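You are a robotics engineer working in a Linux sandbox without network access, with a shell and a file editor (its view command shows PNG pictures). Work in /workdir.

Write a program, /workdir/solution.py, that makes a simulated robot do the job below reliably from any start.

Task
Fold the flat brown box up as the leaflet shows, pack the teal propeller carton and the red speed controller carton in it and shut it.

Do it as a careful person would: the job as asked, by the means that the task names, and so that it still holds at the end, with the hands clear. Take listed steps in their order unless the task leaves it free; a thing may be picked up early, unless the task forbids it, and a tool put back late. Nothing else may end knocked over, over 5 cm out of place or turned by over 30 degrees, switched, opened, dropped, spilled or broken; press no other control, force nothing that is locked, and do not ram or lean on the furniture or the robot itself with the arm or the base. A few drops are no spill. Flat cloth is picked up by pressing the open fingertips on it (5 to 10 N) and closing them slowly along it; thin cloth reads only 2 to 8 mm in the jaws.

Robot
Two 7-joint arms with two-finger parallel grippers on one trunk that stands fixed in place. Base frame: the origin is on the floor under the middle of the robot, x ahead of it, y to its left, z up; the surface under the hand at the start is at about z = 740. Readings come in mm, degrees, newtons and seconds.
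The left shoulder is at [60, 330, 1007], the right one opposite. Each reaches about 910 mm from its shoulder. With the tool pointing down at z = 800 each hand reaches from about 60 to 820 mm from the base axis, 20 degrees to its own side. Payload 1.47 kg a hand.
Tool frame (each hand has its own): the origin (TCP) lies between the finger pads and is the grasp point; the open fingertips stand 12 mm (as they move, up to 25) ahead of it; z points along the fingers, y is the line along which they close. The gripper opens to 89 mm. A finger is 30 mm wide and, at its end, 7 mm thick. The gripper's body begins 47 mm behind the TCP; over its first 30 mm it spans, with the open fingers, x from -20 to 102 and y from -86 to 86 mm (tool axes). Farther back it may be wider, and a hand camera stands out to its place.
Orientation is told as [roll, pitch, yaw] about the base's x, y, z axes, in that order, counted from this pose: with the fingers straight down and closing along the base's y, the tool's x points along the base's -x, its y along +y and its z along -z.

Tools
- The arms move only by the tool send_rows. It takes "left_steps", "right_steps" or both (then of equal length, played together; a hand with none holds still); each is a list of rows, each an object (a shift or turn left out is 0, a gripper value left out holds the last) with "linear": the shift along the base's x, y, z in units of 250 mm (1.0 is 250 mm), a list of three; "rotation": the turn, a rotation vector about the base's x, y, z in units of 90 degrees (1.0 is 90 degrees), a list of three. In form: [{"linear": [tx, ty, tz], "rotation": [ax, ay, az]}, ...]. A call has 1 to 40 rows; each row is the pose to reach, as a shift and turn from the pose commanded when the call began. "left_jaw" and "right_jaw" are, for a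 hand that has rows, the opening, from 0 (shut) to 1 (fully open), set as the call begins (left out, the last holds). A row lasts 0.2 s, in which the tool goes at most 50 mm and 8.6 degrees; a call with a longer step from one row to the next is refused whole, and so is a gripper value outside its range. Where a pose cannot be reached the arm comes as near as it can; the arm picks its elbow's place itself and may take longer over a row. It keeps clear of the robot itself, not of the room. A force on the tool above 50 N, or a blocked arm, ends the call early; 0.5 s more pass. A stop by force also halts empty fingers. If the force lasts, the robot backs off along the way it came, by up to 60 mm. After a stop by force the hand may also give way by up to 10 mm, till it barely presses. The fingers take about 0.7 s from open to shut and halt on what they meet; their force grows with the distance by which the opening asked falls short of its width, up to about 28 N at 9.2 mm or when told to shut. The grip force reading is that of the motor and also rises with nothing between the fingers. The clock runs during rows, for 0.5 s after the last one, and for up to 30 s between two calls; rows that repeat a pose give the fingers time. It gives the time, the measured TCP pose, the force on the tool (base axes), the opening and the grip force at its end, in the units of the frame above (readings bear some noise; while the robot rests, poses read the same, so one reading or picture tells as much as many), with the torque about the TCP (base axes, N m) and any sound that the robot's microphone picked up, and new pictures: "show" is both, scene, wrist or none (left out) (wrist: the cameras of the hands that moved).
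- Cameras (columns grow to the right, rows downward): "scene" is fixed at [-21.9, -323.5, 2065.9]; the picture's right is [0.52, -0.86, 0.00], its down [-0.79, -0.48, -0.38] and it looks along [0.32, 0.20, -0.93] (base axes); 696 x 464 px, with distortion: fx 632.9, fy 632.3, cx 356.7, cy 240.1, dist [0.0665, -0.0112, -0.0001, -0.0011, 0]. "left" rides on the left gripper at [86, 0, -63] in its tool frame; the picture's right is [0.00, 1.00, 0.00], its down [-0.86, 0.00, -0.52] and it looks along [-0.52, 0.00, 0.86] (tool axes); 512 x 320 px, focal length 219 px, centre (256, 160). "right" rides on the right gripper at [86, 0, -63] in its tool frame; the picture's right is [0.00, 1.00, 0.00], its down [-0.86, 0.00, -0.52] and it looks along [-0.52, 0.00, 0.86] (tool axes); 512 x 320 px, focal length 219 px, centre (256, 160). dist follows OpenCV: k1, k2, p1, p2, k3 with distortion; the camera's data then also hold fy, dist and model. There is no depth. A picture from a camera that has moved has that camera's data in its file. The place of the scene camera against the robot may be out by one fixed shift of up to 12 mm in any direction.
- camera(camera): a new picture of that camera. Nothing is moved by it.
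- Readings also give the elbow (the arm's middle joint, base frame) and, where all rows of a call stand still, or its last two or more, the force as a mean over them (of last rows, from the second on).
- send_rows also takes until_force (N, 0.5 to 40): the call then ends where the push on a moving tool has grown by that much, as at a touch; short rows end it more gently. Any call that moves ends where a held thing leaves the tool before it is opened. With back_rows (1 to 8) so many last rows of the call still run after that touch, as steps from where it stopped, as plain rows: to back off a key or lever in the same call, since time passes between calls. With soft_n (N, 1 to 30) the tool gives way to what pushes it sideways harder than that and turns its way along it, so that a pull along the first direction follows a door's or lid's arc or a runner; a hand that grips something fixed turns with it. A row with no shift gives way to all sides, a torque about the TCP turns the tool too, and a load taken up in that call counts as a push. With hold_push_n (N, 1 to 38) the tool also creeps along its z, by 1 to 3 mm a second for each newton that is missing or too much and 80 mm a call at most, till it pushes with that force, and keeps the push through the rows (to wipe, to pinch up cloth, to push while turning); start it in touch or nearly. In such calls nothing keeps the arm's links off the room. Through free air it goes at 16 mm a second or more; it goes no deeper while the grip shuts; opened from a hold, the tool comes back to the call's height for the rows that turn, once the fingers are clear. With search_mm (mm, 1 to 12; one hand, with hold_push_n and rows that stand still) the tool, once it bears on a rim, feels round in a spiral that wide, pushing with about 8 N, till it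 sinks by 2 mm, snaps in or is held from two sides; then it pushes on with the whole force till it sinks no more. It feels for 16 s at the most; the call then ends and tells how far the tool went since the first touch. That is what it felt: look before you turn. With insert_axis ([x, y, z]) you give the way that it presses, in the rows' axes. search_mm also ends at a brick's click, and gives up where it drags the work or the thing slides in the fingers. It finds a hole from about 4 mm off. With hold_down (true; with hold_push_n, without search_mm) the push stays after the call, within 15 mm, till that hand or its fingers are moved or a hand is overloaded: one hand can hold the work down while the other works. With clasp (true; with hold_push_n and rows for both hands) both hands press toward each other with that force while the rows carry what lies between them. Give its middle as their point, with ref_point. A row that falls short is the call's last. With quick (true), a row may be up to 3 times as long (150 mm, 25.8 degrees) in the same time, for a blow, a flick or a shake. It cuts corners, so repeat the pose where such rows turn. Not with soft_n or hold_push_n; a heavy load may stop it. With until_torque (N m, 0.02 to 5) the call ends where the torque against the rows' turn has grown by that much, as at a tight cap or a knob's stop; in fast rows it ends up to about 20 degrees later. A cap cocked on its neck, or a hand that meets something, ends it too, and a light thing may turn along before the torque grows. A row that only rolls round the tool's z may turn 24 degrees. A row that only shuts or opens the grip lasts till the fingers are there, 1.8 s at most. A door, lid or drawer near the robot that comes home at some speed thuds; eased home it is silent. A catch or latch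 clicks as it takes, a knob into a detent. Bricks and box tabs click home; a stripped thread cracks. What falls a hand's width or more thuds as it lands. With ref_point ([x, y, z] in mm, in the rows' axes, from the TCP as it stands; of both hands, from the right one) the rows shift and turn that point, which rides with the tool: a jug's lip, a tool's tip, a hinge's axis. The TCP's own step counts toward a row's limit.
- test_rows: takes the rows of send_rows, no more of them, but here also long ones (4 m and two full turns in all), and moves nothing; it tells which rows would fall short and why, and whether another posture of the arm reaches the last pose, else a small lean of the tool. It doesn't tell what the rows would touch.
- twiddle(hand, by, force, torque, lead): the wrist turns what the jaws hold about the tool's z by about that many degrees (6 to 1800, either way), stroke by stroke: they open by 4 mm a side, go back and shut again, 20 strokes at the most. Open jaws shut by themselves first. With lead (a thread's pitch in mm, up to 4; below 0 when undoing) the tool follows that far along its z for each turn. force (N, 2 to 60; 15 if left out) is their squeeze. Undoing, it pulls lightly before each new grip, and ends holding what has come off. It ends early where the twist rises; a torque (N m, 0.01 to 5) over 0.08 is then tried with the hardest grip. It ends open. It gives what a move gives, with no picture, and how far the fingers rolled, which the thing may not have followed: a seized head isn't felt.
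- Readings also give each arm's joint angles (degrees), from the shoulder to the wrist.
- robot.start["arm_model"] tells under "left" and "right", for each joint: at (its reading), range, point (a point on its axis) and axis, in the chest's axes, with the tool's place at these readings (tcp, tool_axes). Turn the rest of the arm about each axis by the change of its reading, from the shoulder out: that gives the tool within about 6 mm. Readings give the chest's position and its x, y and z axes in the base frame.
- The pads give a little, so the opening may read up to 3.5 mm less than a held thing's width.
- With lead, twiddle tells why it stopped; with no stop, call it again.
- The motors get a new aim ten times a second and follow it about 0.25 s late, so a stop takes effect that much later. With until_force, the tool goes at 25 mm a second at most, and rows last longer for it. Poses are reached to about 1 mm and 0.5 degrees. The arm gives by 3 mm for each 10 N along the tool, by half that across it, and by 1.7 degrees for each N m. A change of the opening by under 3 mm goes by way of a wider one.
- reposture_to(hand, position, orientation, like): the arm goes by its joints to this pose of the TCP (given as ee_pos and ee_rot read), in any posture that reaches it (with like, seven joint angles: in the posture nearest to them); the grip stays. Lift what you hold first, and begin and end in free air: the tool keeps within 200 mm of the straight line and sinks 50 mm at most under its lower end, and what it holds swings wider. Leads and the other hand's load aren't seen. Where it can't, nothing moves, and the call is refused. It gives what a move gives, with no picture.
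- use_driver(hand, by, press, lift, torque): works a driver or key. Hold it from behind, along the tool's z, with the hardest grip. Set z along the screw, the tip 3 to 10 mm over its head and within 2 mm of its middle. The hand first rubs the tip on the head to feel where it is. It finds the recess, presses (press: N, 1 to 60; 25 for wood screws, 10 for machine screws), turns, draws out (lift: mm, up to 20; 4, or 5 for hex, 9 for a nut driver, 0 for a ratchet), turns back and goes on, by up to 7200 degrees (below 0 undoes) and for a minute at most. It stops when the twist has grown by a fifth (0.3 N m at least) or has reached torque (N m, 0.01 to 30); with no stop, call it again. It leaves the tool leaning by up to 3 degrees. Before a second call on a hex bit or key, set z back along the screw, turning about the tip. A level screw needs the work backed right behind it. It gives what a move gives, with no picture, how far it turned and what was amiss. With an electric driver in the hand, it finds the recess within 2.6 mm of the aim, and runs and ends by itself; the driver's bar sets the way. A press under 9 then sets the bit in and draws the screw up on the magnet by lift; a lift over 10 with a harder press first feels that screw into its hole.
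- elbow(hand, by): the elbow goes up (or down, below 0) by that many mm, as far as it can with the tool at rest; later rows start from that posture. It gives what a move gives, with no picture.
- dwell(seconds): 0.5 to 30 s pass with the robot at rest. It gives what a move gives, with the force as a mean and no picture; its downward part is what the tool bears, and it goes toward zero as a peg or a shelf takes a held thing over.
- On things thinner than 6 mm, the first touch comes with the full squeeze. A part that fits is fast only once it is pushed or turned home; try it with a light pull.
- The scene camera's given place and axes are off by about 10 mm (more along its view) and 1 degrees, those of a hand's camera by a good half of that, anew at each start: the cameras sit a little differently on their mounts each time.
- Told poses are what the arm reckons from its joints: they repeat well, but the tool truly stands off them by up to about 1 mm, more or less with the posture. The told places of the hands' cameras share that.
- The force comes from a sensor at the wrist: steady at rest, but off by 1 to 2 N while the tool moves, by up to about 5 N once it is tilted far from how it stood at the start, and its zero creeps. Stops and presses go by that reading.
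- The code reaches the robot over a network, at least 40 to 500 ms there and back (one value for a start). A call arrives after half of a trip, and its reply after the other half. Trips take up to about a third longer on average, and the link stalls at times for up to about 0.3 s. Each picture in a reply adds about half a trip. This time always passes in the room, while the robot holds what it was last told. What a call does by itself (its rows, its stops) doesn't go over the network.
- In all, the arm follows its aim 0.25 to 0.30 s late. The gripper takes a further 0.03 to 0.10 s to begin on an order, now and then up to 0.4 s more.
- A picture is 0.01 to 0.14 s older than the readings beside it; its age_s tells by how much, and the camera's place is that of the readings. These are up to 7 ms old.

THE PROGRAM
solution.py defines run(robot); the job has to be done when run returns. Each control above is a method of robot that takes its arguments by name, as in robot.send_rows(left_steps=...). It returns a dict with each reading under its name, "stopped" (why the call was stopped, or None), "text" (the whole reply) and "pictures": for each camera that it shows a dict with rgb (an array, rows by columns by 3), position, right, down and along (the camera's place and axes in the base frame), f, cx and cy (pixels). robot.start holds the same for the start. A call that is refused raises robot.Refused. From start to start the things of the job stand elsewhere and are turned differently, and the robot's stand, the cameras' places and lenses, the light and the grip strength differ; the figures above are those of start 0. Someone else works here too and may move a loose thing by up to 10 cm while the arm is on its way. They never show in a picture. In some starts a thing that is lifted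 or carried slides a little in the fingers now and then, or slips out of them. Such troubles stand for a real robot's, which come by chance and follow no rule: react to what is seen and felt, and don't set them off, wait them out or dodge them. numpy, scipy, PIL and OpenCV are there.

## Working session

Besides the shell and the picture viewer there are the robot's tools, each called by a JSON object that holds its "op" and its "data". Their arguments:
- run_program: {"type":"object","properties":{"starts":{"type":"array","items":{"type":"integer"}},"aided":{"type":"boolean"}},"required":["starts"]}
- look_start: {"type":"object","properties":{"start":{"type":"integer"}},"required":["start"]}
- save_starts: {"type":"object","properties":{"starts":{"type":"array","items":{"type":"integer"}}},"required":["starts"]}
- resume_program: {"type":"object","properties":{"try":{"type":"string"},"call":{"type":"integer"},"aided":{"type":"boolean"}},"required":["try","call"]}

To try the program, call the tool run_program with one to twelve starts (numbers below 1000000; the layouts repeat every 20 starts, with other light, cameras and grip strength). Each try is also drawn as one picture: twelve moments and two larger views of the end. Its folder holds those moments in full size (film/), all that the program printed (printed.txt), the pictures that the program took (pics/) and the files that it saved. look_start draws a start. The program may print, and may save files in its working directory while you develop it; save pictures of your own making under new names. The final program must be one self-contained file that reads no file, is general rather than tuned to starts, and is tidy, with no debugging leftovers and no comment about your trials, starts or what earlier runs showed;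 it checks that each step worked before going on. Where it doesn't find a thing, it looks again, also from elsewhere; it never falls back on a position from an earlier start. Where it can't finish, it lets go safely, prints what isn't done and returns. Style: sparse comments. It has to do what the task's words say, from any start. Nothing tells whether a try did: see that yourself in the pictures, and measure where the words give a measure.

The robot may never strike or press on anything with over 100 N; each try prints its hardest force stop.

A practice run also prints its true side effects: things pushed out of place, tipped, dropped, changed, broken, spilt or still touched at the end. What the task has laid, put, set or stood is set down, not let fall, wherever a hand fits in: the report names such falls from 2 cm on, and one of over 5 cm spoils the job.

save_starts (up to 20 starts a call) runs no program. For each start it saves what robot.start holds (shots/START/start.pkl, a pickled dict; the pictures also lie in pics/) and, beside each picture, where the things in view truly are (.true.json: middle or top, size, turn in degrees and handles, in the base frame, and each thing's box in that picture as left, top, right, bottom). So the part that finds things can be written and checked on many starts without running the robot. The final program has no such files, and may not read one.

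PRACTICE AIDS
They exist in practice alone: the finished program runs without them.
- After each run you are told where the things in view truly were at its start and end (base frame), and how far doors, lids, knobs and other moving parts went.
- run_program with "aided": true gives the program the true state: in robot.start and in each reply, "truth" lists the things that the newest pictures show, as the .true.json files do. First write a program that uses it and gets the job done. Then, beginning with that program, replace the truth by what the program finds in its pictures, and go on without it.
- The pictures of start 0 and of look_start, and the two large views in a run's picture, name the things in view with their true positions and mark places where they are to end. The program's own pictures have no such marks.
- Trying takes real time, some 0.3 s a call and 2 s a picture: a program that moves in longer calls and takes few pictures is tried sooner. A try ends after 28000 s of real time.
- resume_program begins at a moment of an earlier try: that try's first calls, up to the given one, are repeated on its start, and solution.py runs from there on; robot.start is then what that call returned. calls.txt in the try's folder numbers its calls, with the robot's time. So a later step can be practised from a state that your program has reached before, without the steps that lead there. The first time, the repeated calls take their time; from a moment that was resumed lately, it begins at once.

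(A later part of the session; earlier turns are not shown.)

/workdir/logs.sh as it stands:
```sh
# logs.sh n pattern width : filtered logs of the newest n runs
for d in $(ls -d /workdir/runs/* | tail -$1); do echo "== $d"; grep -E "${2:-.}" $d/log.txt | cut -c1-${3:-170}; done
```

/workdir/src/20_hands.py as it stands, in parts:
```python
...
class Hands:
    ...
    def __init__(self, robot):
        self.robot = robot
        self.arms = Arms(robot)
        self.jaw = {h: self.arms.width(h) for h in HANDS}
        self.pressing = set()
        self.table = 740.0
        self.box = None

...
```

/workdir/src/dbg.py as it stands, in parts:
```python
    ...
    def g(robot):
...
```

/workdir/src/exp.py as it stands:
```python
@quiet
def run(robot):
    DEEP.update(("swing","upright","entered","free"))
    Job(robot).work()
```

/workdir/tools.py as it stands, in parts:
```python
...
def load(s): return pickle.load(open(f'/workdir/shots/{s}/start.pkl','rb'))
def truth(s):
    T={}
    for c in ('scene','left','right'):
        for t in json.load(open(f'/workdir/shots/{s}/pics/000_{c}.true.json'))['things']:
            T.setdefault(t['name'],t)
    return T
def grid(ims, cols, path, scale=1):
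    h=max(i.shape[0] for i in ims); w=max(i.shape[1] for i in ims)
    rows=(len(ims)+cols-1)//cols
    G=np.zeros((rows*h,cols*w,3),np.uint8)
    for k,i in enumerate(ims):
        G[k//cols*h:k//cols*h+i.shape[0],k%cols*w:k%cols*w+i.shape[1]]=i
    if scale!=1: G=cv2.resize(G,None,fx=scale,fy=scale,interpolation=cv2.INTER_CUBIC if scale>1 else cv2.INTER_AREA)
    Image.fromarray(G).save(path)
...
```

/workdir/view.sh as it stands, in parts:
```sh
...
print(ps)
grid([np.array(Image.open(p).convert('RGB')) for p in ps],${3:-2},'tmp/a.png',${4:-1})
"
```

```bash
cd /workdir && ./logs.sh 4 'square| !|fly|Unfin|Error|rolled|hold|entered|free|^\{' 130
```

```text
== /workdir/runs/046_start0
square 34.0 26.267523077636213 -7.016709298534876e-15 [np.float64(34.0), np.float64(34.0)]
square 0.0 27.267523077636213 -0.9999999999999957 [np.float64(-1.5707165793555191), np.float64(3.699910164704079)]
square 1.0 -1.7324769223637873 -7.016709298534876e-15 [np.float64(1.0), np.float64(1.0)]
119s hold r  [1.1 14.0 3.3] F [-3.5 9.1 25.8]  box [1.0 -1.0] 0 
247s hold l  [0.5 -15.4 3.3] F [-4.2 -5.0 30.4]  box [0.0 1.0] 0 
304s hold r  [0.9 38.0 3.4] F [-4.4 8.7 27.2]  box [1.0 -1.0] 0 
380s rolled l ['click', 'click']  [-0.7 -40.3 119.7] F [-0.4 -0.1 0.2] top=79 box [1.0 -9.0] 0 
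396s hold l  [0.2 31.0 3.2] F [-3.1 -4.7 29.9]  box [0.0 0.0] 0 
464s hold l  [0.9 158.8 3.3] F [-5.5 -8.3 29.3]  box [-4.0 0.0] 0 9
638s hold l  [2.0 -78.6 49.5] F [-5.3 -3.4 30.6]  box [1.0 0.0] 0 
664s entered r  [0.6 48.2 61.2] F [-1.6 4.9 9.7] lid=77 flap=113 box [-0.0 1.0] 0 
678s free l  [-0.0 -63.3 112.0] F [-0.1 -0.1 0.7]  box [-0.0 1.0] 0 
{}
== /workdir/runs/046_start4
square 14.0 -43.0 7.0 [np.float64(3.0317590935367207), np.float64(39.8363008018913)]
  ! 16s feel ["left hand out of reach, approached as far as the arm can: row 3 (row 3: the arm would meet the robot's body; short 
square 0.0 -43.0 0.0 [np.float64(0.0), np.float64(0.0)]
square 0.0 1.0 0.0 [np.float64(0.0), np.float64(0.0)]
98s hold r  [1.3 -15.0 3.4] F [-6.0 -8.6 27.2]  box [1.0 1.0] 0 
262s hold l  [0.9 39.3 3.5] F [-7.2 5.8 29.9]  box [1.0 0.0] 0 
379s rolled r ['click', 'click']  [-0.5 -40.4 119.8] F [0.3 0.6 -0.2]  box [0.1 -5.0] 0 
395s hold r  [1.3 31.8 3.3] F [-5.1 -7.9 26.3]  box [1.0 2.0] 0 
466s hold r  [2.4 161.9 3.5] F [-4.6 -10.5 23.7]  box [-5.0 -0.2] 0 9
648s hold r  [1.8 -78.6 49.5] F [-4.7 -8.3 28.4]  box [1.0 1.0] 0 
675s entered l  [0.7 49.5 61.0] F [-1.9 2.6 8.6] lid=77 flap=109 box [0.0 0.0] 0 
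689s free r  [-0.0 -64.6 111.5] F [0.3 0.5 -0.6]  box [-0.0 1.0] 0 
{}
== /workdir/runs/046_start5
square -96.0 -161.5 0.9999999999999957 [np.float64(-94.42928342064454), np.float64(-99.69991016470408)]
square 1.0 -158.5 0.9999999999999957 [np.float64(2.5707165793554623), np.float64(-2.699910164704079)]
square -2.0 1.5 -7.016709298534876e-15 [np.float64(-2.0), np.float64(-2.0)]
104s hold r  [2.6 12.6 2.8] F [-5.6 9.2 25.8]  box [2.0 -4.0] 0 
213s hold l  [1.6 -15.3 3.6] F [-6.5 -8.6 27.8]  box [1.0 1.0] 0 
264s hold r  [3.8 36.3 2.8] F [-6.6 9.7 27.3]  box [2.0 -3.0] 0 
332s rolled l ['click', 'click']  [0.3 -40.7 119.6] F [0.0 -0.1 -0.1]  box [1.2 -10.0] 0 
347s hold l  [2.0 29.8 3.6] F [-4.5 -5.4 27.2]  box [1.0 1.0] 0 
407s hold l  [1.5 158.3 3.7] F [-7.5 -11.1 26.3] bw=9 box [-3.0 -0.1] 0 9
558s hold l  [1.0 -77.9 49.8] F [-5.3 -2.9 28.4]  box [1.0 0.0] 0 
581s entered r  [0.8 48.5 60.9] F [-3.5 3.5 8.7] lid=76 flap=107 box [1.0 0.0] 0 
593s free l  [0.9 -64.2 111.9] F [-0.2 -0.3 -0.4]  box [1.0 0.0] 0 
{'view': 625, 'set_down': 615, 'feel': 601, 'pry': 601, 'ear': 637, 'pack': 611}
== /workdir/runs/046_start7
square 6.0 50.394372818968804 27.999999999999993 [np.float64(48.252440650730136), np.float64(-93.52797131060879)]
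square 41.0 54.394372818968804 9.999999999999995 [np.float64(56.62833599002374), np.float64(4.186586334610752)]
square -1.0 51.394372818968804 2.00000000000001 [np.float64(2.140954703225077), np.float64(-8.398693300930233)]
square 0.0 0.3943728189688045 7.016709298534876e-15 [np.float64(0.0), np.float64(0.0)]
112s hold r  [3.5 10.1 4.1] F [-5.2 9.5 27.4]  box [4.0 -6.0] 0 
    raise Unfinished(f"{what} could not be folded up")
<run_path>.Unfinished: a side could not be folded up
{}
```

```bash
cd /workdir && grep -A22 "touch r" runs/046_start7/log.txt | head -24 | cut -c1-140; grep -E "stopped" runs/046_start0/log.txt | cut -c1-140; grep -E "touch|eased" runs/046_start0/log.txt | cut -c1-120
```

```text
107s touch r 5.3  [0.2 15.1 5.3] F [-1.5 0.7 5.2]  box [1.0 -1.0] 0 
110s eased r  [1.0 14.6 4.7] F [-0.6 -0.0 11.4]  box [1.0 -2.0] 0 
112s hold r  [3.5 10.1 4.1] F [-5.2 9.5 27.4]  box [4.0 -6.0] 0 
119s bench l 0.5  [125.1 -10.4 2.6] F [-0.5 -0.8 3.1]  box [0.0 -1.0] 0 
122s preload l -11.1 12.0  [112.7 -12.2 5.5] F [11.7 -0.7 -0.5] sL=4 box [-1.0 -1.0] 0 
129s pried l 7.4  [91.5 -12.3 43.1] F [6.5 -0.9 2.8] sL=55 box [-1.0 -2.0] 0 
144s swept l 14.5  [28.3 -30.2 17.5] F [5.3 -0.2 13.6] sL=160 efL=-75 ebL=-75 box [0.0 0.0] 1 
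148s back l  [105.7 -29.3 81.2] F [0.0 0.0 0.0] sL=86 efL=-36 ebL=-36 box [0.0 -1.0] 1 
152s bench l 0.8  [-125.0 -9.6 0.2] F [-0.3 -0.1 0.1]  box [0.0 -1.0] 1 
154s preload l -7.0 22.5  [-121.0 -9.6 0.3] F [-22.6 1.6 9.7]  box [0.0 -1.0] 1 
160s pried l 0.3  [-93.2 -10.2 37.8] F [0.0 -0.2 0.1]  box [0.0 -1.0] 1 
172s swept l 0.1  [-26.4 -30.0 16.6] F [-0.2 0.1 0.1]  box [0.0 0.0] 0 
176s back l  [-107.0 -29.6 82.0] F [0.0 -0.4 -0.1]  box [0.0 0.0] 0 
179s bench l 0.8  [-124.7 -9.2 0.6] F [-0.2 -0.1 0.0]  box [0.0 0.0] 0 
181s preload l -7.0 23.8  [-120.6 -9.5 0.4] F [-23.8 0.9 14.6]  box [0.0 0.0] 0 
187s pried l 0.6  [-94.1 -10.2 36.8] F [-0.3 0.1 0.0]  box [1.0 -1.0] 0 
199s swept l 0.1  [-26.7 -30.0 16.6] F [-0.3 -0.1 0.1]  box [0.0 0.0] 0 
202s back l  [-107.2 -30.3 81.8] F [-0.2 -0.2 0.1]  box [0.0 0.0] 0 
205s bench l 0.8  [-124.5 -9.2 0.5] F [-0.1 -0.0 0.2]  box [0.0 0.0] 0 
207s preload l -7.0 24.7  [-121.8 -9.3 -0.0] F [-25.0 3.1 11.7]  box [0.0 0.0] 0 
213s pried l 0.7  [-93.8 -10.0 37.1] F [-0.2 0.2 0.0]  box [0.0 0.0] 0 
225s swept l 0.3  [-26.3 -29.6 16.9] F [-0.1 0.2 0.4]  box [0.0 0.0] 0 
228s back l  [-107.1 -29.8 81.6] F [-0.1 -0.1 0.1]  box [0.0 0.0] 0 
23s down r 49.3 stopped [23.8 412.4 3.2] F [-0.2 0.0 0.6]  box [0.0 0.0] 0 
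581s down r 39.1 stopped [32.6 7.5 6.1] F [0.0 -0.2 0.9]  box [0.0 0.0] 0 
614s down r 49.3 stopped [-34.3 -0.5 5.9] F [-0.0 0.4 0.7]  box [0.0 -1.0] 0 
676s home l 1.3 stopped [-0.1 -63.3 53.3] F [-0.3 -0.5 1.4] lid=92 flap=88 box [-0.0 1.0] 0 
113s touch r 4.5  [-0.0 15.9 4.6] F [-1.1 1.8 5.4]  box [1.0 -0.0] 0 
117s eased r  [0.9 14.6 3.8] F [0.3 -0.5 13.5]  box [1.0 -1.0] 0 
241s touch l 4.3  [0.3 -15.6 4.4] F [-1.9 0.0 7.1]  box [0.0 0.0] 0 
245s eased l  [0.6 -15.4 3.5] F [-0.4 0.1 19.7]  box [0.0 1.0] 0 
298s touch r 4.3  [0.5 38.4 4.3] F [-1.9 1.6 6.5]  box [1.0 -1.0] 0 
302s eased r  [0.7 38.3 3.8] F [-0.4 -0.4 15.1]  box [1.0 -1.0] 0 
391s touch l 4.4  [-0.2 30.8 4.5] F [-1.0 0.1 7.6]  box [0.0 0.0] 0 
395s eased l  [0.1 31.0 3.4] F [1.4 0.6 18.1]  box [0.0 0.0] 0 
458s touch l 4.7  [0.8 158.6 4.7] F [-1.5 -0.8 4.5] lid=0 box [-4.0 0.0] 0 9
463s eased l  [0.9 158.8 3.8] F [0.8 0.1 14.5]  box [-4.0 0.0] 0 9
632s touch l 50.2  [0.9 -78.5 50.3] F [-3.0 -1.0 7.3]  box [1.0 0.0] 0 
636s eased l  [2.0 -79.5 49.8] F [0.1 0.3 19.2]  box [1.0 0.0] 0 
```

```bash
cd /workdir && python3 - <<'EOF'
from tools import *
for s in range(20):
    T=truth(s); p=T.get('landing pad'); print(s,p and p['centre'],end='; ')
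EOF
echo; cut -c1-130 runs/046_start0/log.txt | sed -n '1,14p'; grep -E "swept|pried|wedge" runs/046_start0/log.txt | cut -c1-120 | head -30
```

```text
0 None; 1 None; 2 None; 3 None; 4 None; 5 None; 6 None; 7 None; 8 None; 9 None; 10 None; 11 None; 12 None; 13 None; 14 None; 15 None; 16 None; 17 None; 18 None; 19 None; 
place [385.         163.26752308 740.        ]
20s gripped r 49.3  [17.6 369.4 3.2] F [-0.3 0.1 0.1]  box [0.0 0.0] 0 
23s down r 49.3 stopped [23.8 412.4 3.2] F [-0.2 0.0 0.6]  box [0.0 0.0] 0 
square 34.0 26.267523077636213 -7.016709298534876e-15 [np.float64(34.0), np.float64(34.0)]
37s bench l 0.8  [-165.0 60.1 -2.0] F [-0.1 0.2 -0.1]  box [0.0 0.0] 0 
40s shoved l  [-122.6 59.6 2.4] F [-0.1 0.1 0.2]  box [34.0 1.0] -1 
square 0.0 27.267523077636213 -0.9999999999999957 [np.float64(-1.5707165793555191), np.float64(3.699910164704079)]
55s bench r 1.1  [0.7 337.6 0.2] F [-0.9 1.1 4.4]  box [0.0 0.0] 0 
58s shoved r  [4.5 302.3 2.5] F [-0.2 0.0 0.0]  box [-1.5 -29.0] 1 
square 1.0 -1.7324769223637873 -7.016709298534876e-15 [np.float64(1.0), np.float64(1.0)]
113s touch r 4.5  [-0.0 15.9 4.6] F [-1.1 1.8 5.4]  box [1.0 -0.0] 0 
117s eased r  [0.9 14.6 3.8] F [0.3 -0.5 13.5]  box [1.0 -1.0] 0 
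119s hold r  [1.1 14.0 3.3] F [-3.5 9.1 25.8]  box [1.0 -1.0] 0 
126s bench l 0.4  [124.8 -9.4 2.6] F [-0.4 -0.7 4.0]  box [0.0 0.0] 0 
137s pried l 9.0  [90.8 -12.1 42.8] F [7.6 -2.3 4.6] sL=55 box [-2.0 -2.0] 0 
154s swept l 14.8  [31.8 -29.9 15.5] F [7.0 -1.6 14.0] sL=160 efL=-76 ebL=-75 box [0.0 0.0] 0 
172s pried l 13.3  [-92.9 -12.8 38.2] F [-11.1 -4.7 5.8] sR=47 box [5.0 -2.0] 0 
188s swept l 18.8  [-27.1 -30.1 17.4] F [-8.8 -5.3 15.7] sR=160 efR=-76 ebR=-76 box [1.0 -1.0] 0 
324s pried l 13.3  [1.2 -129.3 47.0] F [-3.3 -8.2 10.5] top=9 in=58 box [1.0 -0.0] 0 
363s wedge l -59.5 18  [1.9 -53.4 20.6] F [0.3 10.9 3.9] sR=88 top=32 in=130 box [1.0 -4.0] 0 
365s wedge l -62.2 15  [1.9 -56.0 18.9] F [-0.3 10.2 6.5] top=40 in=128 box [1.0 -5.0] 0 
366s wedge l -66.2 15  [1.9 -59.7 17.9] F [0.5 12.1 4.3] top=47 in=126 box [1.0 -7.0] 0 
368s wedge l -68.0 12  [1.7 -61.7 16.2] F [-0.7 10.8 6.7] top=53 in=124 box [1.0 -7.0] 0 
369s wedge l -71.5 9  [2.5 -63.5 14.2] F [-1.6 15.8 8.7] top=58 in=121 box [1.0 -8.0] 0 
370s wedge l -71.1 6  [2.6 -63.8 12.6] F [-3.2 14.0 13.2] top=59 box [1.0 -8.0] 0 
372s wedge l -73.5 3  [2.7 -64.1 12.3] F [-6.1 19.2 19.3] top=61 in=118 box [1.0 -8.0] 0 
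373s wedge l -72.9 0  [3.1 -64.2 11.1] F [-8.9 16.3 25.6] top=74 in=106 box [1.0 -8.0] 0 
374s wedge l -76.6 0  [3.5 -64.8 10.7] F [-8.3 22.6 24.2] top=76 in=104 box [1.0 -9.0] 0 
376s wedge l -74.6 -3  [3.9 -65.2 10.2] F [-10.8 17.0 30.8] top=81 in=100 box [1.0 -9.0] 0 
412s pried r 12.5  [-0.0 270.8 35.4] F [-1.8 10.1 8.1] flap=53 box [-0.0 -1.0] 0 
480s pried r 7.5  [83.8 198.8 36.3] F [6.9 1.0 3.4] wL=55 box [0.0 0.0] 0 9
492s swept r 4.0  [28.4 215.1 9.5] F [1.3 0.2 4.4] wL=172 box [0.0 0.0] 0 9
508s pried r 13.6  [-86.4 199.2 33.2] F [-11.3 3.4 7.2] bw=9 wR=49 box [1.0 1.0] 0 9
521s swept r 3.5  [-28.4 214.8 9.6] F [-2.0 0.2 3.3] wR=172 box [0.0 0.0] 0 9
536s swept r 2.3  [0.5 226.0 27.8] F [-0.7 1.3 2.8] flap=134 box [0.0 0.0] 0 9
```

```bash
cd /workdir && python3 - <<'EOF'
import pickle
from tools import *
S=pickle.load(open('runs/046_start4/shots.pkl','rb'))
print([(i,s['hand'][0],s['stage'],''.join(p[0] for p in s['pressing'])) for i,s in enumerate(S)][10:])
ims=[]; seen=set()
for i,s in enumerate(S):
    key=(s['hand'],s['stage'],tuple(s['pressing']))
    if s['stage'] in('flat','side') or (key in seen and i<len(S)-9): continue
    seen.add(key)
    im=s['pic']['rgb'].copy(); cv2.putText(im,f"{i} {s['hand']} {s['stage']}",(5,15),0,.5,(0,255,0),1); ims.append(im)
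grid(ims[:18],3,'tmp/a.png',0.9)
EOF
```

```text
[(10, 'l', 'flat', ''), (11, 'l', 'flat', 'r'), (12, 'l', 'flat', 'r'), (13, 'l', 'side', 'r'), (14, 'l', 'side', 'r'), (15, 'l', 'sides', 'r'), (16, 'l', 'sides', 'r'), (17, 'r', 'sides', ''), (18, 'r', 'sides', 'l'), (19, 'r', 'sides', 'l'), (20, 'r', 'sides', 'l'), (21, 'r', 'ears', 'l'), (22, 'r', 'ears', 'l'), (23, 'l', 'tray', ''), (24, 'l', 'tray', 'r'), (25, 'l', 'tray', 'r'), (26, 'l', 'open', 'r'), (27, 'l', 'lid', 'r'), (28, 'l', 'lid', 'r'), (29, 'l', 'lid', 'r'), (30, 'l', 'lid', 'r'), (31, 'r', 'open', ''), (32, 'r', 'open', ''), (33, 'r', 'open', ''), (34, 'r', 'open', ''), (35, 'r', 'open', ''), (36, 'r', 'open', ''), (37, 'l', 'open', ''), (38, 'l', 'open', 'r'), (39, 'l', 'shut', ''), (40, 'r', 'shut', '')]
```

View /workdir/tmp/a.png

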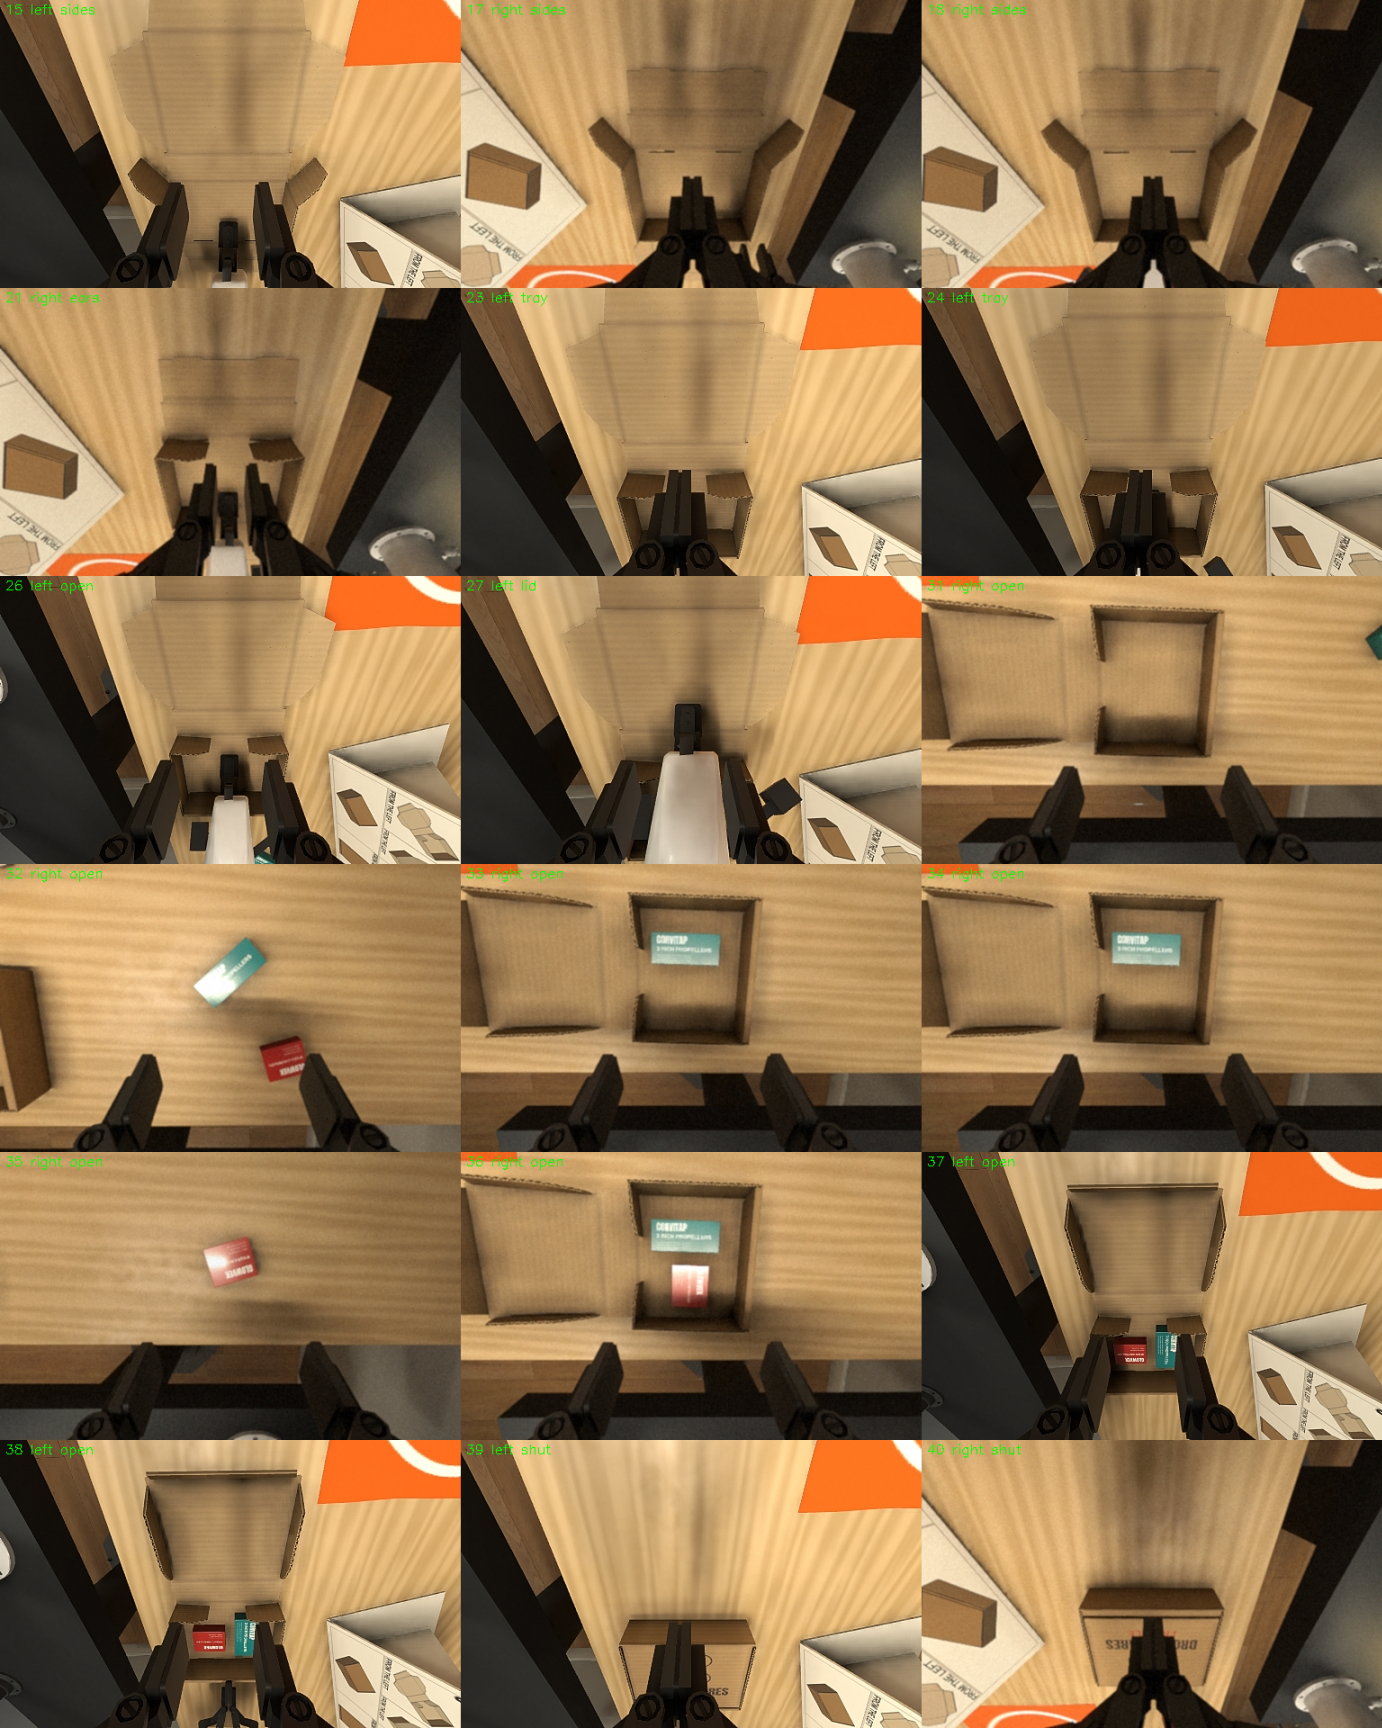

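```bash
cd /workdir && python3 - <<'EOF'
from tools import *
import math
edge=[225,285,245,390,265,430,385,300,275,315,345,210,225,305,200,315,330,275,305,285]
for s in range(20):
    T=truth(s); b=T['flat brown box']; L=T.get('box leaflet'); g=lambda n:T.get(n,{}).get('centre',[0,0])[:2]
    print(s,edge[s],b['centre'][:2],b['yaw'],'teal',g('teal propeller carton'),'red',g('red speed controller carton'),L and (L['centre'],L['yaw'],L['size']),[k for k in T if 'box' not in k and 'carton' not in k])
EOF
```

```text
0 225 [351.0, 137.0] 180.0 teal [636.0, -337.0] red [369.0, -232.0] None []
1 285 [425.0, 166.0] -159.0 teal [442.0, -257.0] red [346.0, -147.0] None []
2 245 [416.0, 276.0] 169.0 teal [351.0, -167.0] red [511.0, -147.0] ([734.0, 176.0, 873.0], -108.0, [420.0, 193.0, 265.0]) []
3 390 [540.0, 258.0] 156.0 teal [591.0, -155.0] red [476.0, -171.0] None []
4 265 [411.0, 163.0] 7.0 teal [511.0, -212.0] red [391.0, -289.0] None []
5 430 [624.0, 290.0] -179.0 teal [616.0, -267.0] red [628.0, -143.0] None []
6 385 [604.0, 266.0] -6.0 teal [478.0, -115.0] red [740.0, -172.0] None []
7 300 [454.0, 142.0] -152.0 teal [604.0, -225.0] red [378.0, -196.0] None []
8 275 [485.0, 188.0] -176.0 teal [389.0, -320.0] red [493.0, -232.0] None []
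9 315 [470.0, 155.0] -150.0 teal [441.0, -232.0] red [688.0, -273.0] None []
10 345 [530.0, 288.0] -13.0 teal [407.0, -48.0] red [522.0, -82.0] None []
11 210 [393.0, 163.0] -169.0 teal [435.0, -232.0] red [320.0, -158.0] None []
12 225 [377.0, 202.0] -167.0 teal [399.0, -204.0] red [548.0, -177.0] None []
13 305 [502.0, 211.0] 170.0 teal [611.0, -291.0] red [605.0, -165.0] None []
14 200 [394.0, 178.0] 24.0 teal [321.0, -86.0] red [534.0, -105.0] ([686.0, 23.0, 873.0], -93.0, [420.0, 193.0, 265.0]) []
15 315 [523.0, 57.0] 23.0 teal [356.0, -222.0] red [522.0, -285.0] None []
16 330 [517.0, 286.0] 177.0 teal [502.0, -101.0] red [603.0, -194.0] None []
17 275 [429.0, 166.0] -21.0 teal [385.0, -173.0] red [611.0, -179.0] None []
18 305 [496.0, 218.0] -176.0 teal [549.0, -312.0] red [614.0, -200.0] None []
19 285 [484.0, 307.0] 167.0 teal [492.0, -142.0] red [667.0, -182.0] None []
```

```bash
cd /workdir; ls; ls src; wc -l src/*; cat build.sh; cat src/00_base.py src/05_shape.py
```

```text
__pycache__
build.sh
last.sh
logs.sh
old
pics
runs
shots
solution.py
src
start0
tmp
tools.py
view.sh
00_base.py
05_shape.py
20_hands.py
30_sight.py
40_job.py
dbg.py
exp.py
quiet.py
  115 src/00_base.py
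   64 src/05_shape.py
  134 src/20_hands.py
   58 src/30_sight.py
  414 src/40_job.py
   70 src/dbg.py
    4 src/exp.py
   12 src/quiet.py
  871 total
cd /workdir; : > solution.py; for f in src/[0-9]*.py src/dbg.py src/exp.py; do cat $f >> solution.py; printf '\n\n' >> solution.py; done; python3 -m py_compile solution.py
import math
import re
import numpy as np
import cv2
from scipy.spatial.transform import Rotation as Rot

DOWN = np.diag([-1.0, 1.0, -1.0])
X, Y, Z = np.eye(3)
HANDS = ("left", "right")


def vec(*a):
    return np.array(a, float)


def unit(v):
    v = np.asarray(v, float)
    return v / np.linalg.norm(v)


def turn(axis, deg):
    return Rot.from_rotvec(unit(axis) * math.radians(deg)).as_matrix()


def rotvec(R):
    return np.degrees(Rot.from_matrix(R).as_rotvec())


def from_rpy(rpy):
    return Rot.from_euler("xyz", rpy, degrees=True).as_matrix() @ DOWN


def to_rpy(R):
    return Rot.from_matrix(R @ DOWN).as_euler("xyz", degrees=True)


def blend(a, b, s):
    w = Rot.from_matrix(b[1] @ a[1].T).as_rotvec()
    return a[0] + (b[0] - a[0]) * s, Rot.from_rotvec(w * s).as_matrix() @ a[1]


def stop_row(why):
    row = re.search(r"row (\d+)", why)
    return int(row.group(1)) if row else 1


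class Arms:
    """Absolute poses (position, rotation matrix) on top of the relative rows."""

    def __init__(self, robot):
        self.robot = robot
        self.last = robot.start
        self.cmd = {h: self.pose(h) for h in HANDS}
        self.heard = []

    def pose(self, h):
        return np.array(self.last[h + "_ee_pos"], float), from_rpy(self.last[h + "_ee_rot"])

    def force(self, h):
        return np.array(self.last[h + "_wrist_force"], float)

    def width(self, h):
        return self.last[h + "_width"]

    def rows(self, h, poses):
        p0, R0 = self.cmd[h]
        return [{"linear": ((p - p0) / 250).tolist(), "rotation": (rotvec(R @ R0.T) / 90).tolist()} for p, R in poses]

    def go(self, left=None, right=None, jaw=None, mm=40.0, deg=8.0, hold=0, **opts):
        """Passes through the poses given for each hand, both hands keeping step; jaw is in mm."""
        ways = {h: w if isinstance(w, list) else [w] for h, w in (("left", left), ("right", right)) if w is not None}
        for h in jaw or {}:
            ways.setdefault(h, [self.cmd[h]])
        legs = max(len(w) for w in ways.values())
        ways = {h: [self.cmd[h]] + w + w[-1:] * (legs - len(w)) for h, w in ways.items()}
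        path = {h: [] for h in ways}
        for i in range(legs):
            n = max(max(np.linalg.norm(w[i + 1][0] - w[i][0]) / mm,
                        np.linalg.norm(rotvec(w[i + 1][1] @ w[i][1].T)) / deg) for w in ways.values())
            n = max(1, math.ceil(n - 1e-6))
            for h, w in ways.items():
                path[h] += [blend(w[i], w[i + 1], k / n) for k in range(1, n + 1)]
        for h in path:
            path[h] += path[h][-1:] * hold
        while any(path.values()):
            n = 40
            for h, p in path.items():
                far = [k for k, q in enumerate(p[:n]) if np.linalg.norm(rotvec(q[1] @ self.cmd[h][1].T)) > 150]
                n = min([n] + far)
            args = {h + "_steps": self.rows(h, p[:n]) for h, p in path.items()}
            args.update({h + "_jaw": float(np.clip(w / 89.0, 0, 1)) for h, w in (jaw or {}).items()})
            self.last = self.robot.send_rows(**args, **opts)
            for sounds in re.findall(r"heard: (.*)", self.last["text"]):
                self.heard += re.findall(r"\w+", sounds)
            for h in path:
                self.cmd[h] = self.reached(h, path[h][:n])
            why = self.last["stopped"]
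            if why and "left the tool" in why:
                n, why = max(1, stop_row(why) - 1), None
            if why:
                return why
            path = {h: p[n:] for h, p in path.items()}

    def reached(self, h, rows):
        why = self.last["stopped"]
        if not why:
            short = f"{h} hand out of reach" in self.last["text"]
            (p, R), give = self.pose(h), np.linalg.norm(self.force(h))
            off = max(np.linalg.norm(p - rows[-1][0]), np.linalg.norm(rotvec(R @ rows[-1][1].T)))
            return (p, R) if short and off > 1.5 + 0.5 * give else rows[-1]
        if "on the row's line" not in why:
            return self.pose(h)
        rows = [self.cmd[h]] + rows[:stop_row(why)]
        fine = [blend(a, b, s) for a, b in zip(rows[-5:], rows[-5:][1:]) for s in np.linspace(0, 1, 21)]
        return min(fine, key=lambda q: np.linalg.norm(q[0] - self.pose(h)[0]))
class Unfinished(Exception):
    pass


# The blank in its own frame (mm): u across, v toward the lid, the origin in the middle of the base.
CARD = 3.0
SIDE, EAR, WALL = 86.5, 73.3, 49.5
FRONT, ROLL, FRONT_END = -76.5, -129.0, -178.0
BACK, LID, FLAP, LID_END = 76.4, 125.5, 268.5, 308.5
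WING, WING_DEPTH = 82.0, 41.0
RIM = 52.0
HALF = [(82, -178), (82, -131), (136, -130), (136, 130), (84, 131), (110, 142), (123, 175), (123, 250),
        (82, 268), (65, 308.5)]
OUTLINE = np.array(HALF + [(-u, v) for u, v in HALF[::-1]], float)
CARTONS = {"teal": (90.0, 40.0, 20.0), "red": (58.0, 50.0, 20.0)}


def along(deg):
    return vec(math.cos(math.radians(deg)), math.sin(math.radians(deg)))


def on_lid(total, d=FLAP - LID):
    """Where the point d along the lid is (v, z) when the lid has been pushed round by total degrees."""
    wall = np.interp(total, (0, 30, 100, 180), (0, 25, 88, 90))
    return vec(BACK, CARD / 2) + (LID - BACK) * along(wall) + d * along(total)


class Frame:
    """A frame on the bench; for the box, u points away from the robot and v toward the lid."""

    def __init__(self, origin, v):
        self.origin = np.array(origin, float)
        v = unit([v[0], v[1], 0])
        u = np.cross(v, Z)
        self.axes = np.column_stack([u if u[0] > 0 else -u, v, Z])

    def point(self, p):
        p = np.asarray(p, float)
        return self.origin + p @ self.axes[:, :p.shape[-1]].T

    def way(self, d):
        return self.axes[:, :len(d)] @ np.asarray(d, float)

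    def local(self, p):
        return (np.asarray(p, float) - self.origin) @ self.axes

    def skew(self):
        return math.degrees(math.atan2(self.axes[1, 0], self.axes[0, 0]))


def gap(a, b):
    """The distance between the convex hulls of two sets of points on the bench; below 0 if they overlap."""
    hull = cv2.convexHull((a[:, None, :2] - b[None, :, :2]).reshape(-1, 2).astype(np.float32))
    return -cv2.pointPolygonTest(hull, (0.0, 0.0), True)


class Carton:
    """A carton lying with its length along frame's v; size is length, width, height."""

    def __init__(self, frame, size):
        self.frame, self.size = frame, size

    def corners(self):
        return self.frame.point(np.array([(-1, -1), (1, -1), (1, 1), (-1, 1)]) * (self.size[1] / 2, self.size[0] / 2))
```

```bash
cd /workdir; cat src/20_hands.py src/30_sight.py
```

```text
def reach(jaw):
    """How far the fingertips stand ahead of the TCP at this opening."""
    return math.sqrt(55.0 ** 2 - (jaw / 2 - 9) ** 2) - 29.8


def attitude(cam, lean=(0, 0, 0)):
    """Fingers down, the camera toward cam, the wrist leant toward lean by its length in degrees."""
    x = unit([cam[0], cam[1], 0])
    R = np.column_stack([x, np.cross(-Z, x), -Z])
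    deg = np.linalg.norm(lean)
    return turn(np.cross(Z, lean), deg) @ R if deg > 1e-6 else R


def split(h, R):
    """The inverse of attitude: the yaw within what this wrist can turn, and the lean."""
    axis = np.cross(Z, -R[:, 2])
    s = np.linalg.norm(axis)
    deg = math.degrees(math.atan2(s, -R[2, 2]))
    lean = np.cross(axis, Z) / s * deg if s > 1e-6 else np.zeros(3)
    x = (turn(axis, -deg) @ R if s > 1e-6 else R)[:, 0]
    low = -35 if h == "left" else -325
    return (math.degrees(math.atan2(-x[1], -x[0])) - low) % 360 + low, lean


def other(h):
    return "left" if h == "right" else "right"


class Hands:
    """Moves of the fingertips, given in the box's frame."""

    def __init__(self, robot):
        self.robot = robot
        self.arms = Arms(robot)
        self.jaw = {h: self.arms.width(h) for h in HANDS}
        self.pressing = set()
        self.table = 740.0
        self.box = None

    def move(self, h, way=None, jaw=None, **opts):
        if jaw is not None:
            self.jaw[h] = jaw
        return self.arms.go(**{h: way}, jaw=None if jaw is None else {h: jaw}, **opts)

    def shifted(self, h, d):
        return self.arms.cmd[h][0] + d, self.arms.cmd[h][1]

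    def route(self, h, goal, over):
        (p0, R0), (p1, R1) = self.arms.cmd[h], goal
        z = self.table + over
        a, b = vec(p0[0], p0[1], max(p0[2], z)), vec(p1[0], p1[1], max(p1[2], z))
        (y0, l0), (y1, l1) = split(h, R0), split(h, R1)
        n = max(1, math.ceil(abs(y1 - y0) / 45))
        way = [(a, R0)]
        for s in np.arange(1, n + 1) / n:
            way.append((a + (b - a) * s, attitude(turn(Z, y0 + (y1 - y0) * s) @ -X, l0 + (l1 - l0) * s)))
        return way + [goal]

    def elbow_in(self, h):
        """Keeps the elbow over the bench, away from the walls."""
        if abs(self.arms.last[h + "_elbow"][1]) > (400 if h == "right" else 520):
            self.arms.last = self.robot.elbow(hand=h, by=150)

    def fly(self, h, goal, jaw=None, over=110):
        self.let_go(h)
        self.elbow_in(h)
        way = self.route(h, goal, over)
        if jaw is not None and abs(jaw - self.jaw[h]) > 1 and way[0][0][2] > self.arms.cmd[h][0][2] + 1:
            self.move(h, way.pop(0))
        why = self.move(h, way, jaw)
        if not why and np.linalg.norm(self.arms.pose(h)[0] - goal[0]) > 1.5:
            self.arms.cmd[h] = self.arms.pose(h)
            why = self.move(h, goal)
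        if why or np.linalg.norm(self.arms.pose(h)[0] - goal[0]) > 6:
            self.log("fly", h, self.arms.last["text"][-400:], self.arms.last[h + "_joint angles"], goal[0])
            raise Unfinished(f"the {h} hand did not get to its place")

    def tip(self, p, cam, lean=(0, 0), jaw=0.0, pad=None, frame=None):
        """The pose with the fingertips' middle at p, or the tip of the pad on the side given."""
        frame = frame or self.box
        R = attitude(frame.way(cam), frame.way(lean))
        q = frame.point(p) - reach(jaw) * R[:, 2]
        if pad is not None:
            q -= np.sign(R[:, 1] @ frame.way(pad)) * R[:, 1] * jaw / 2
        return q, R

    def felt(self, h):
        return self.arms.force(h) @ self.box.axes

    def above(self, h, pose):
        return (self.arms.pose(h)[0] - pose[0])[2]

    def end_of(self, h):
        """+1 for the hand at the lid's end of the box, -1 for the hand at its front."""
        return 1 if (self.box.axes[1, 1] > 0) == (h == "left") else -1

    def hand_at(self, end):
        return "left" if self.end_of("left") == end else "right"

    def feel(self, h, at, z, depth=2.0):
        """Presses lightly on a surface expected at height z; gives the height at which it is met, or None."""
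        free = self.felt(h)[2]
        stopped = self.move(h, at(z - depth), mm=4, hold=2, until_force=15)
        if stopped or self.felt(h)[2] - free > 1.5:
            return self.above(h, at(0))

    def press(self, h, at, z, push, start=11):
        """Sets the shut fingers on the surface expected at height z and keeps pressing straight down on it."""
        self.fly(h, at(z + start), jaw=0, over=max(110, z + start + 40))
        free = self.felt(h)
        if start > 12:
            self.move(h, at(z + 8), mm=6)
        met = self.feel(h, at, z, 1.0)
        met = self.feel(h, at, z, 4.5) if met is None else met
        self.log("touch", h, met)
        if met is None or abs(met - z) > 5:
            self.move(h, self.shifted(h, 60 * Z))
            return False
        self.move(h, at(met - 0.33 * push), mm=4, hold=1)
        for _ in range(2):
            aside = (self.felt(h) - free)[:2]
            self.move(h, self.shifted(h, self.box.way(0.5 * aside)), mm=4, hold=1)
        self.log("eased", h)
        self.move(h, self.arms.cmd[h], hold=3, hold_push_n=push, hold_down=True)
        self.arms.cmd[h] = self.arms.pose(h)
        self.pressing.add(h)
        self.log("hold", h)
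        return self.felt(h)[2] > push / 2

    def let_go(self, h):
        if h in self.pressing:
            self.pressing.discard(h)
            self.move(h, [self.shifted(h, 15 * Z), self.shifted(h, 100 * Z)], mm=20)
            self.arms.cmd[h] = self.arms.pose(h)
class Sight(Hands):
    stage = "flat"

    def park(self, h):
        y = 430 if h == "left" else -250
        if abs(self.arms.cmd[h][0][1]) < abs(y) - 60 or self.arms.cmd[h][0][2] < self.table + 150:
            self.fly(h, (vec(420, y, self.table + 210), attitude(X)), over=170)

    def view(self, h, spot, cam, height, lean=20.0):
        """A picture of the spot from this height of the fingertips, the camera leading toward cam."""
        cam = unit(cam)
        R = attitude(cam, -lean * cam)
        p = vec(spot[0], spot[1], self.table + height)
        p -= cam * ((R @ (86, 0, -63)) @ cam - (height + 100) * math.tan(math.radians(20 - lean)))
        self.fly(h, (p, R), 89, over=min(height, 170))
        return self.picture(h)

    def stand_by(self, h):
        e = self.end_of(h)
        high = 190 if e > 0 and self.stage == "open" else 140
        self.fly(h, self.tip((0, 185 if e > 0 else -130, high), (0, e), jaw=self.jaw[h]), over=high + 10)

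    def track(self, h):
        self.stand_by(h)
        self.picture(h)
        true_locate(self)

    def survey(self):
        self.arms.last = self.robot.elbow(hand="right", by=150)
        self.arms.go(**{h: self.route(h, (vec(430, y, self.table + 280), attitude(X, -20 * X)), 280) for h, y in zip(HANDS, (200, -200))})
        self.picture("left"); self.picture("right")
        true_locate(self); true_room(self)

    def find_blank(self):
        self.park("right")
        self.view("left", self.box.point((0, 60)), X, 260)
        true_locate(self)

    def calibrate(self):
        for h in HANDS[::-1]:
            self.park(other(h))
            s = 1 if h == "left" else -1
            for cam, lean, dy in ((-s * Y, 20, -20), (X, 20, 0), (s * Y, 0, 20)):
                self.view(h, self.box.point((0, 60)) + s * dy * Y, cam, 200, lean)
        self.stand_by("left"); self.stand_by("right")

    def find_carton(self, name, near=None):
        near = self.cartons[name].frame.origin if near is None else near
        self.view("right", near, X, 170)
        true_room(self)
        return self.cartons[name]

    def find_tray(self):
        self.view("right", self.box.point((0, 0)), X, 190)
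        true_locate(self); true_room(self)

    def packed(self, name):
        return np.abs(self.box.local(self.cartons[name].frame.origin)[:2]).max() < 60
```

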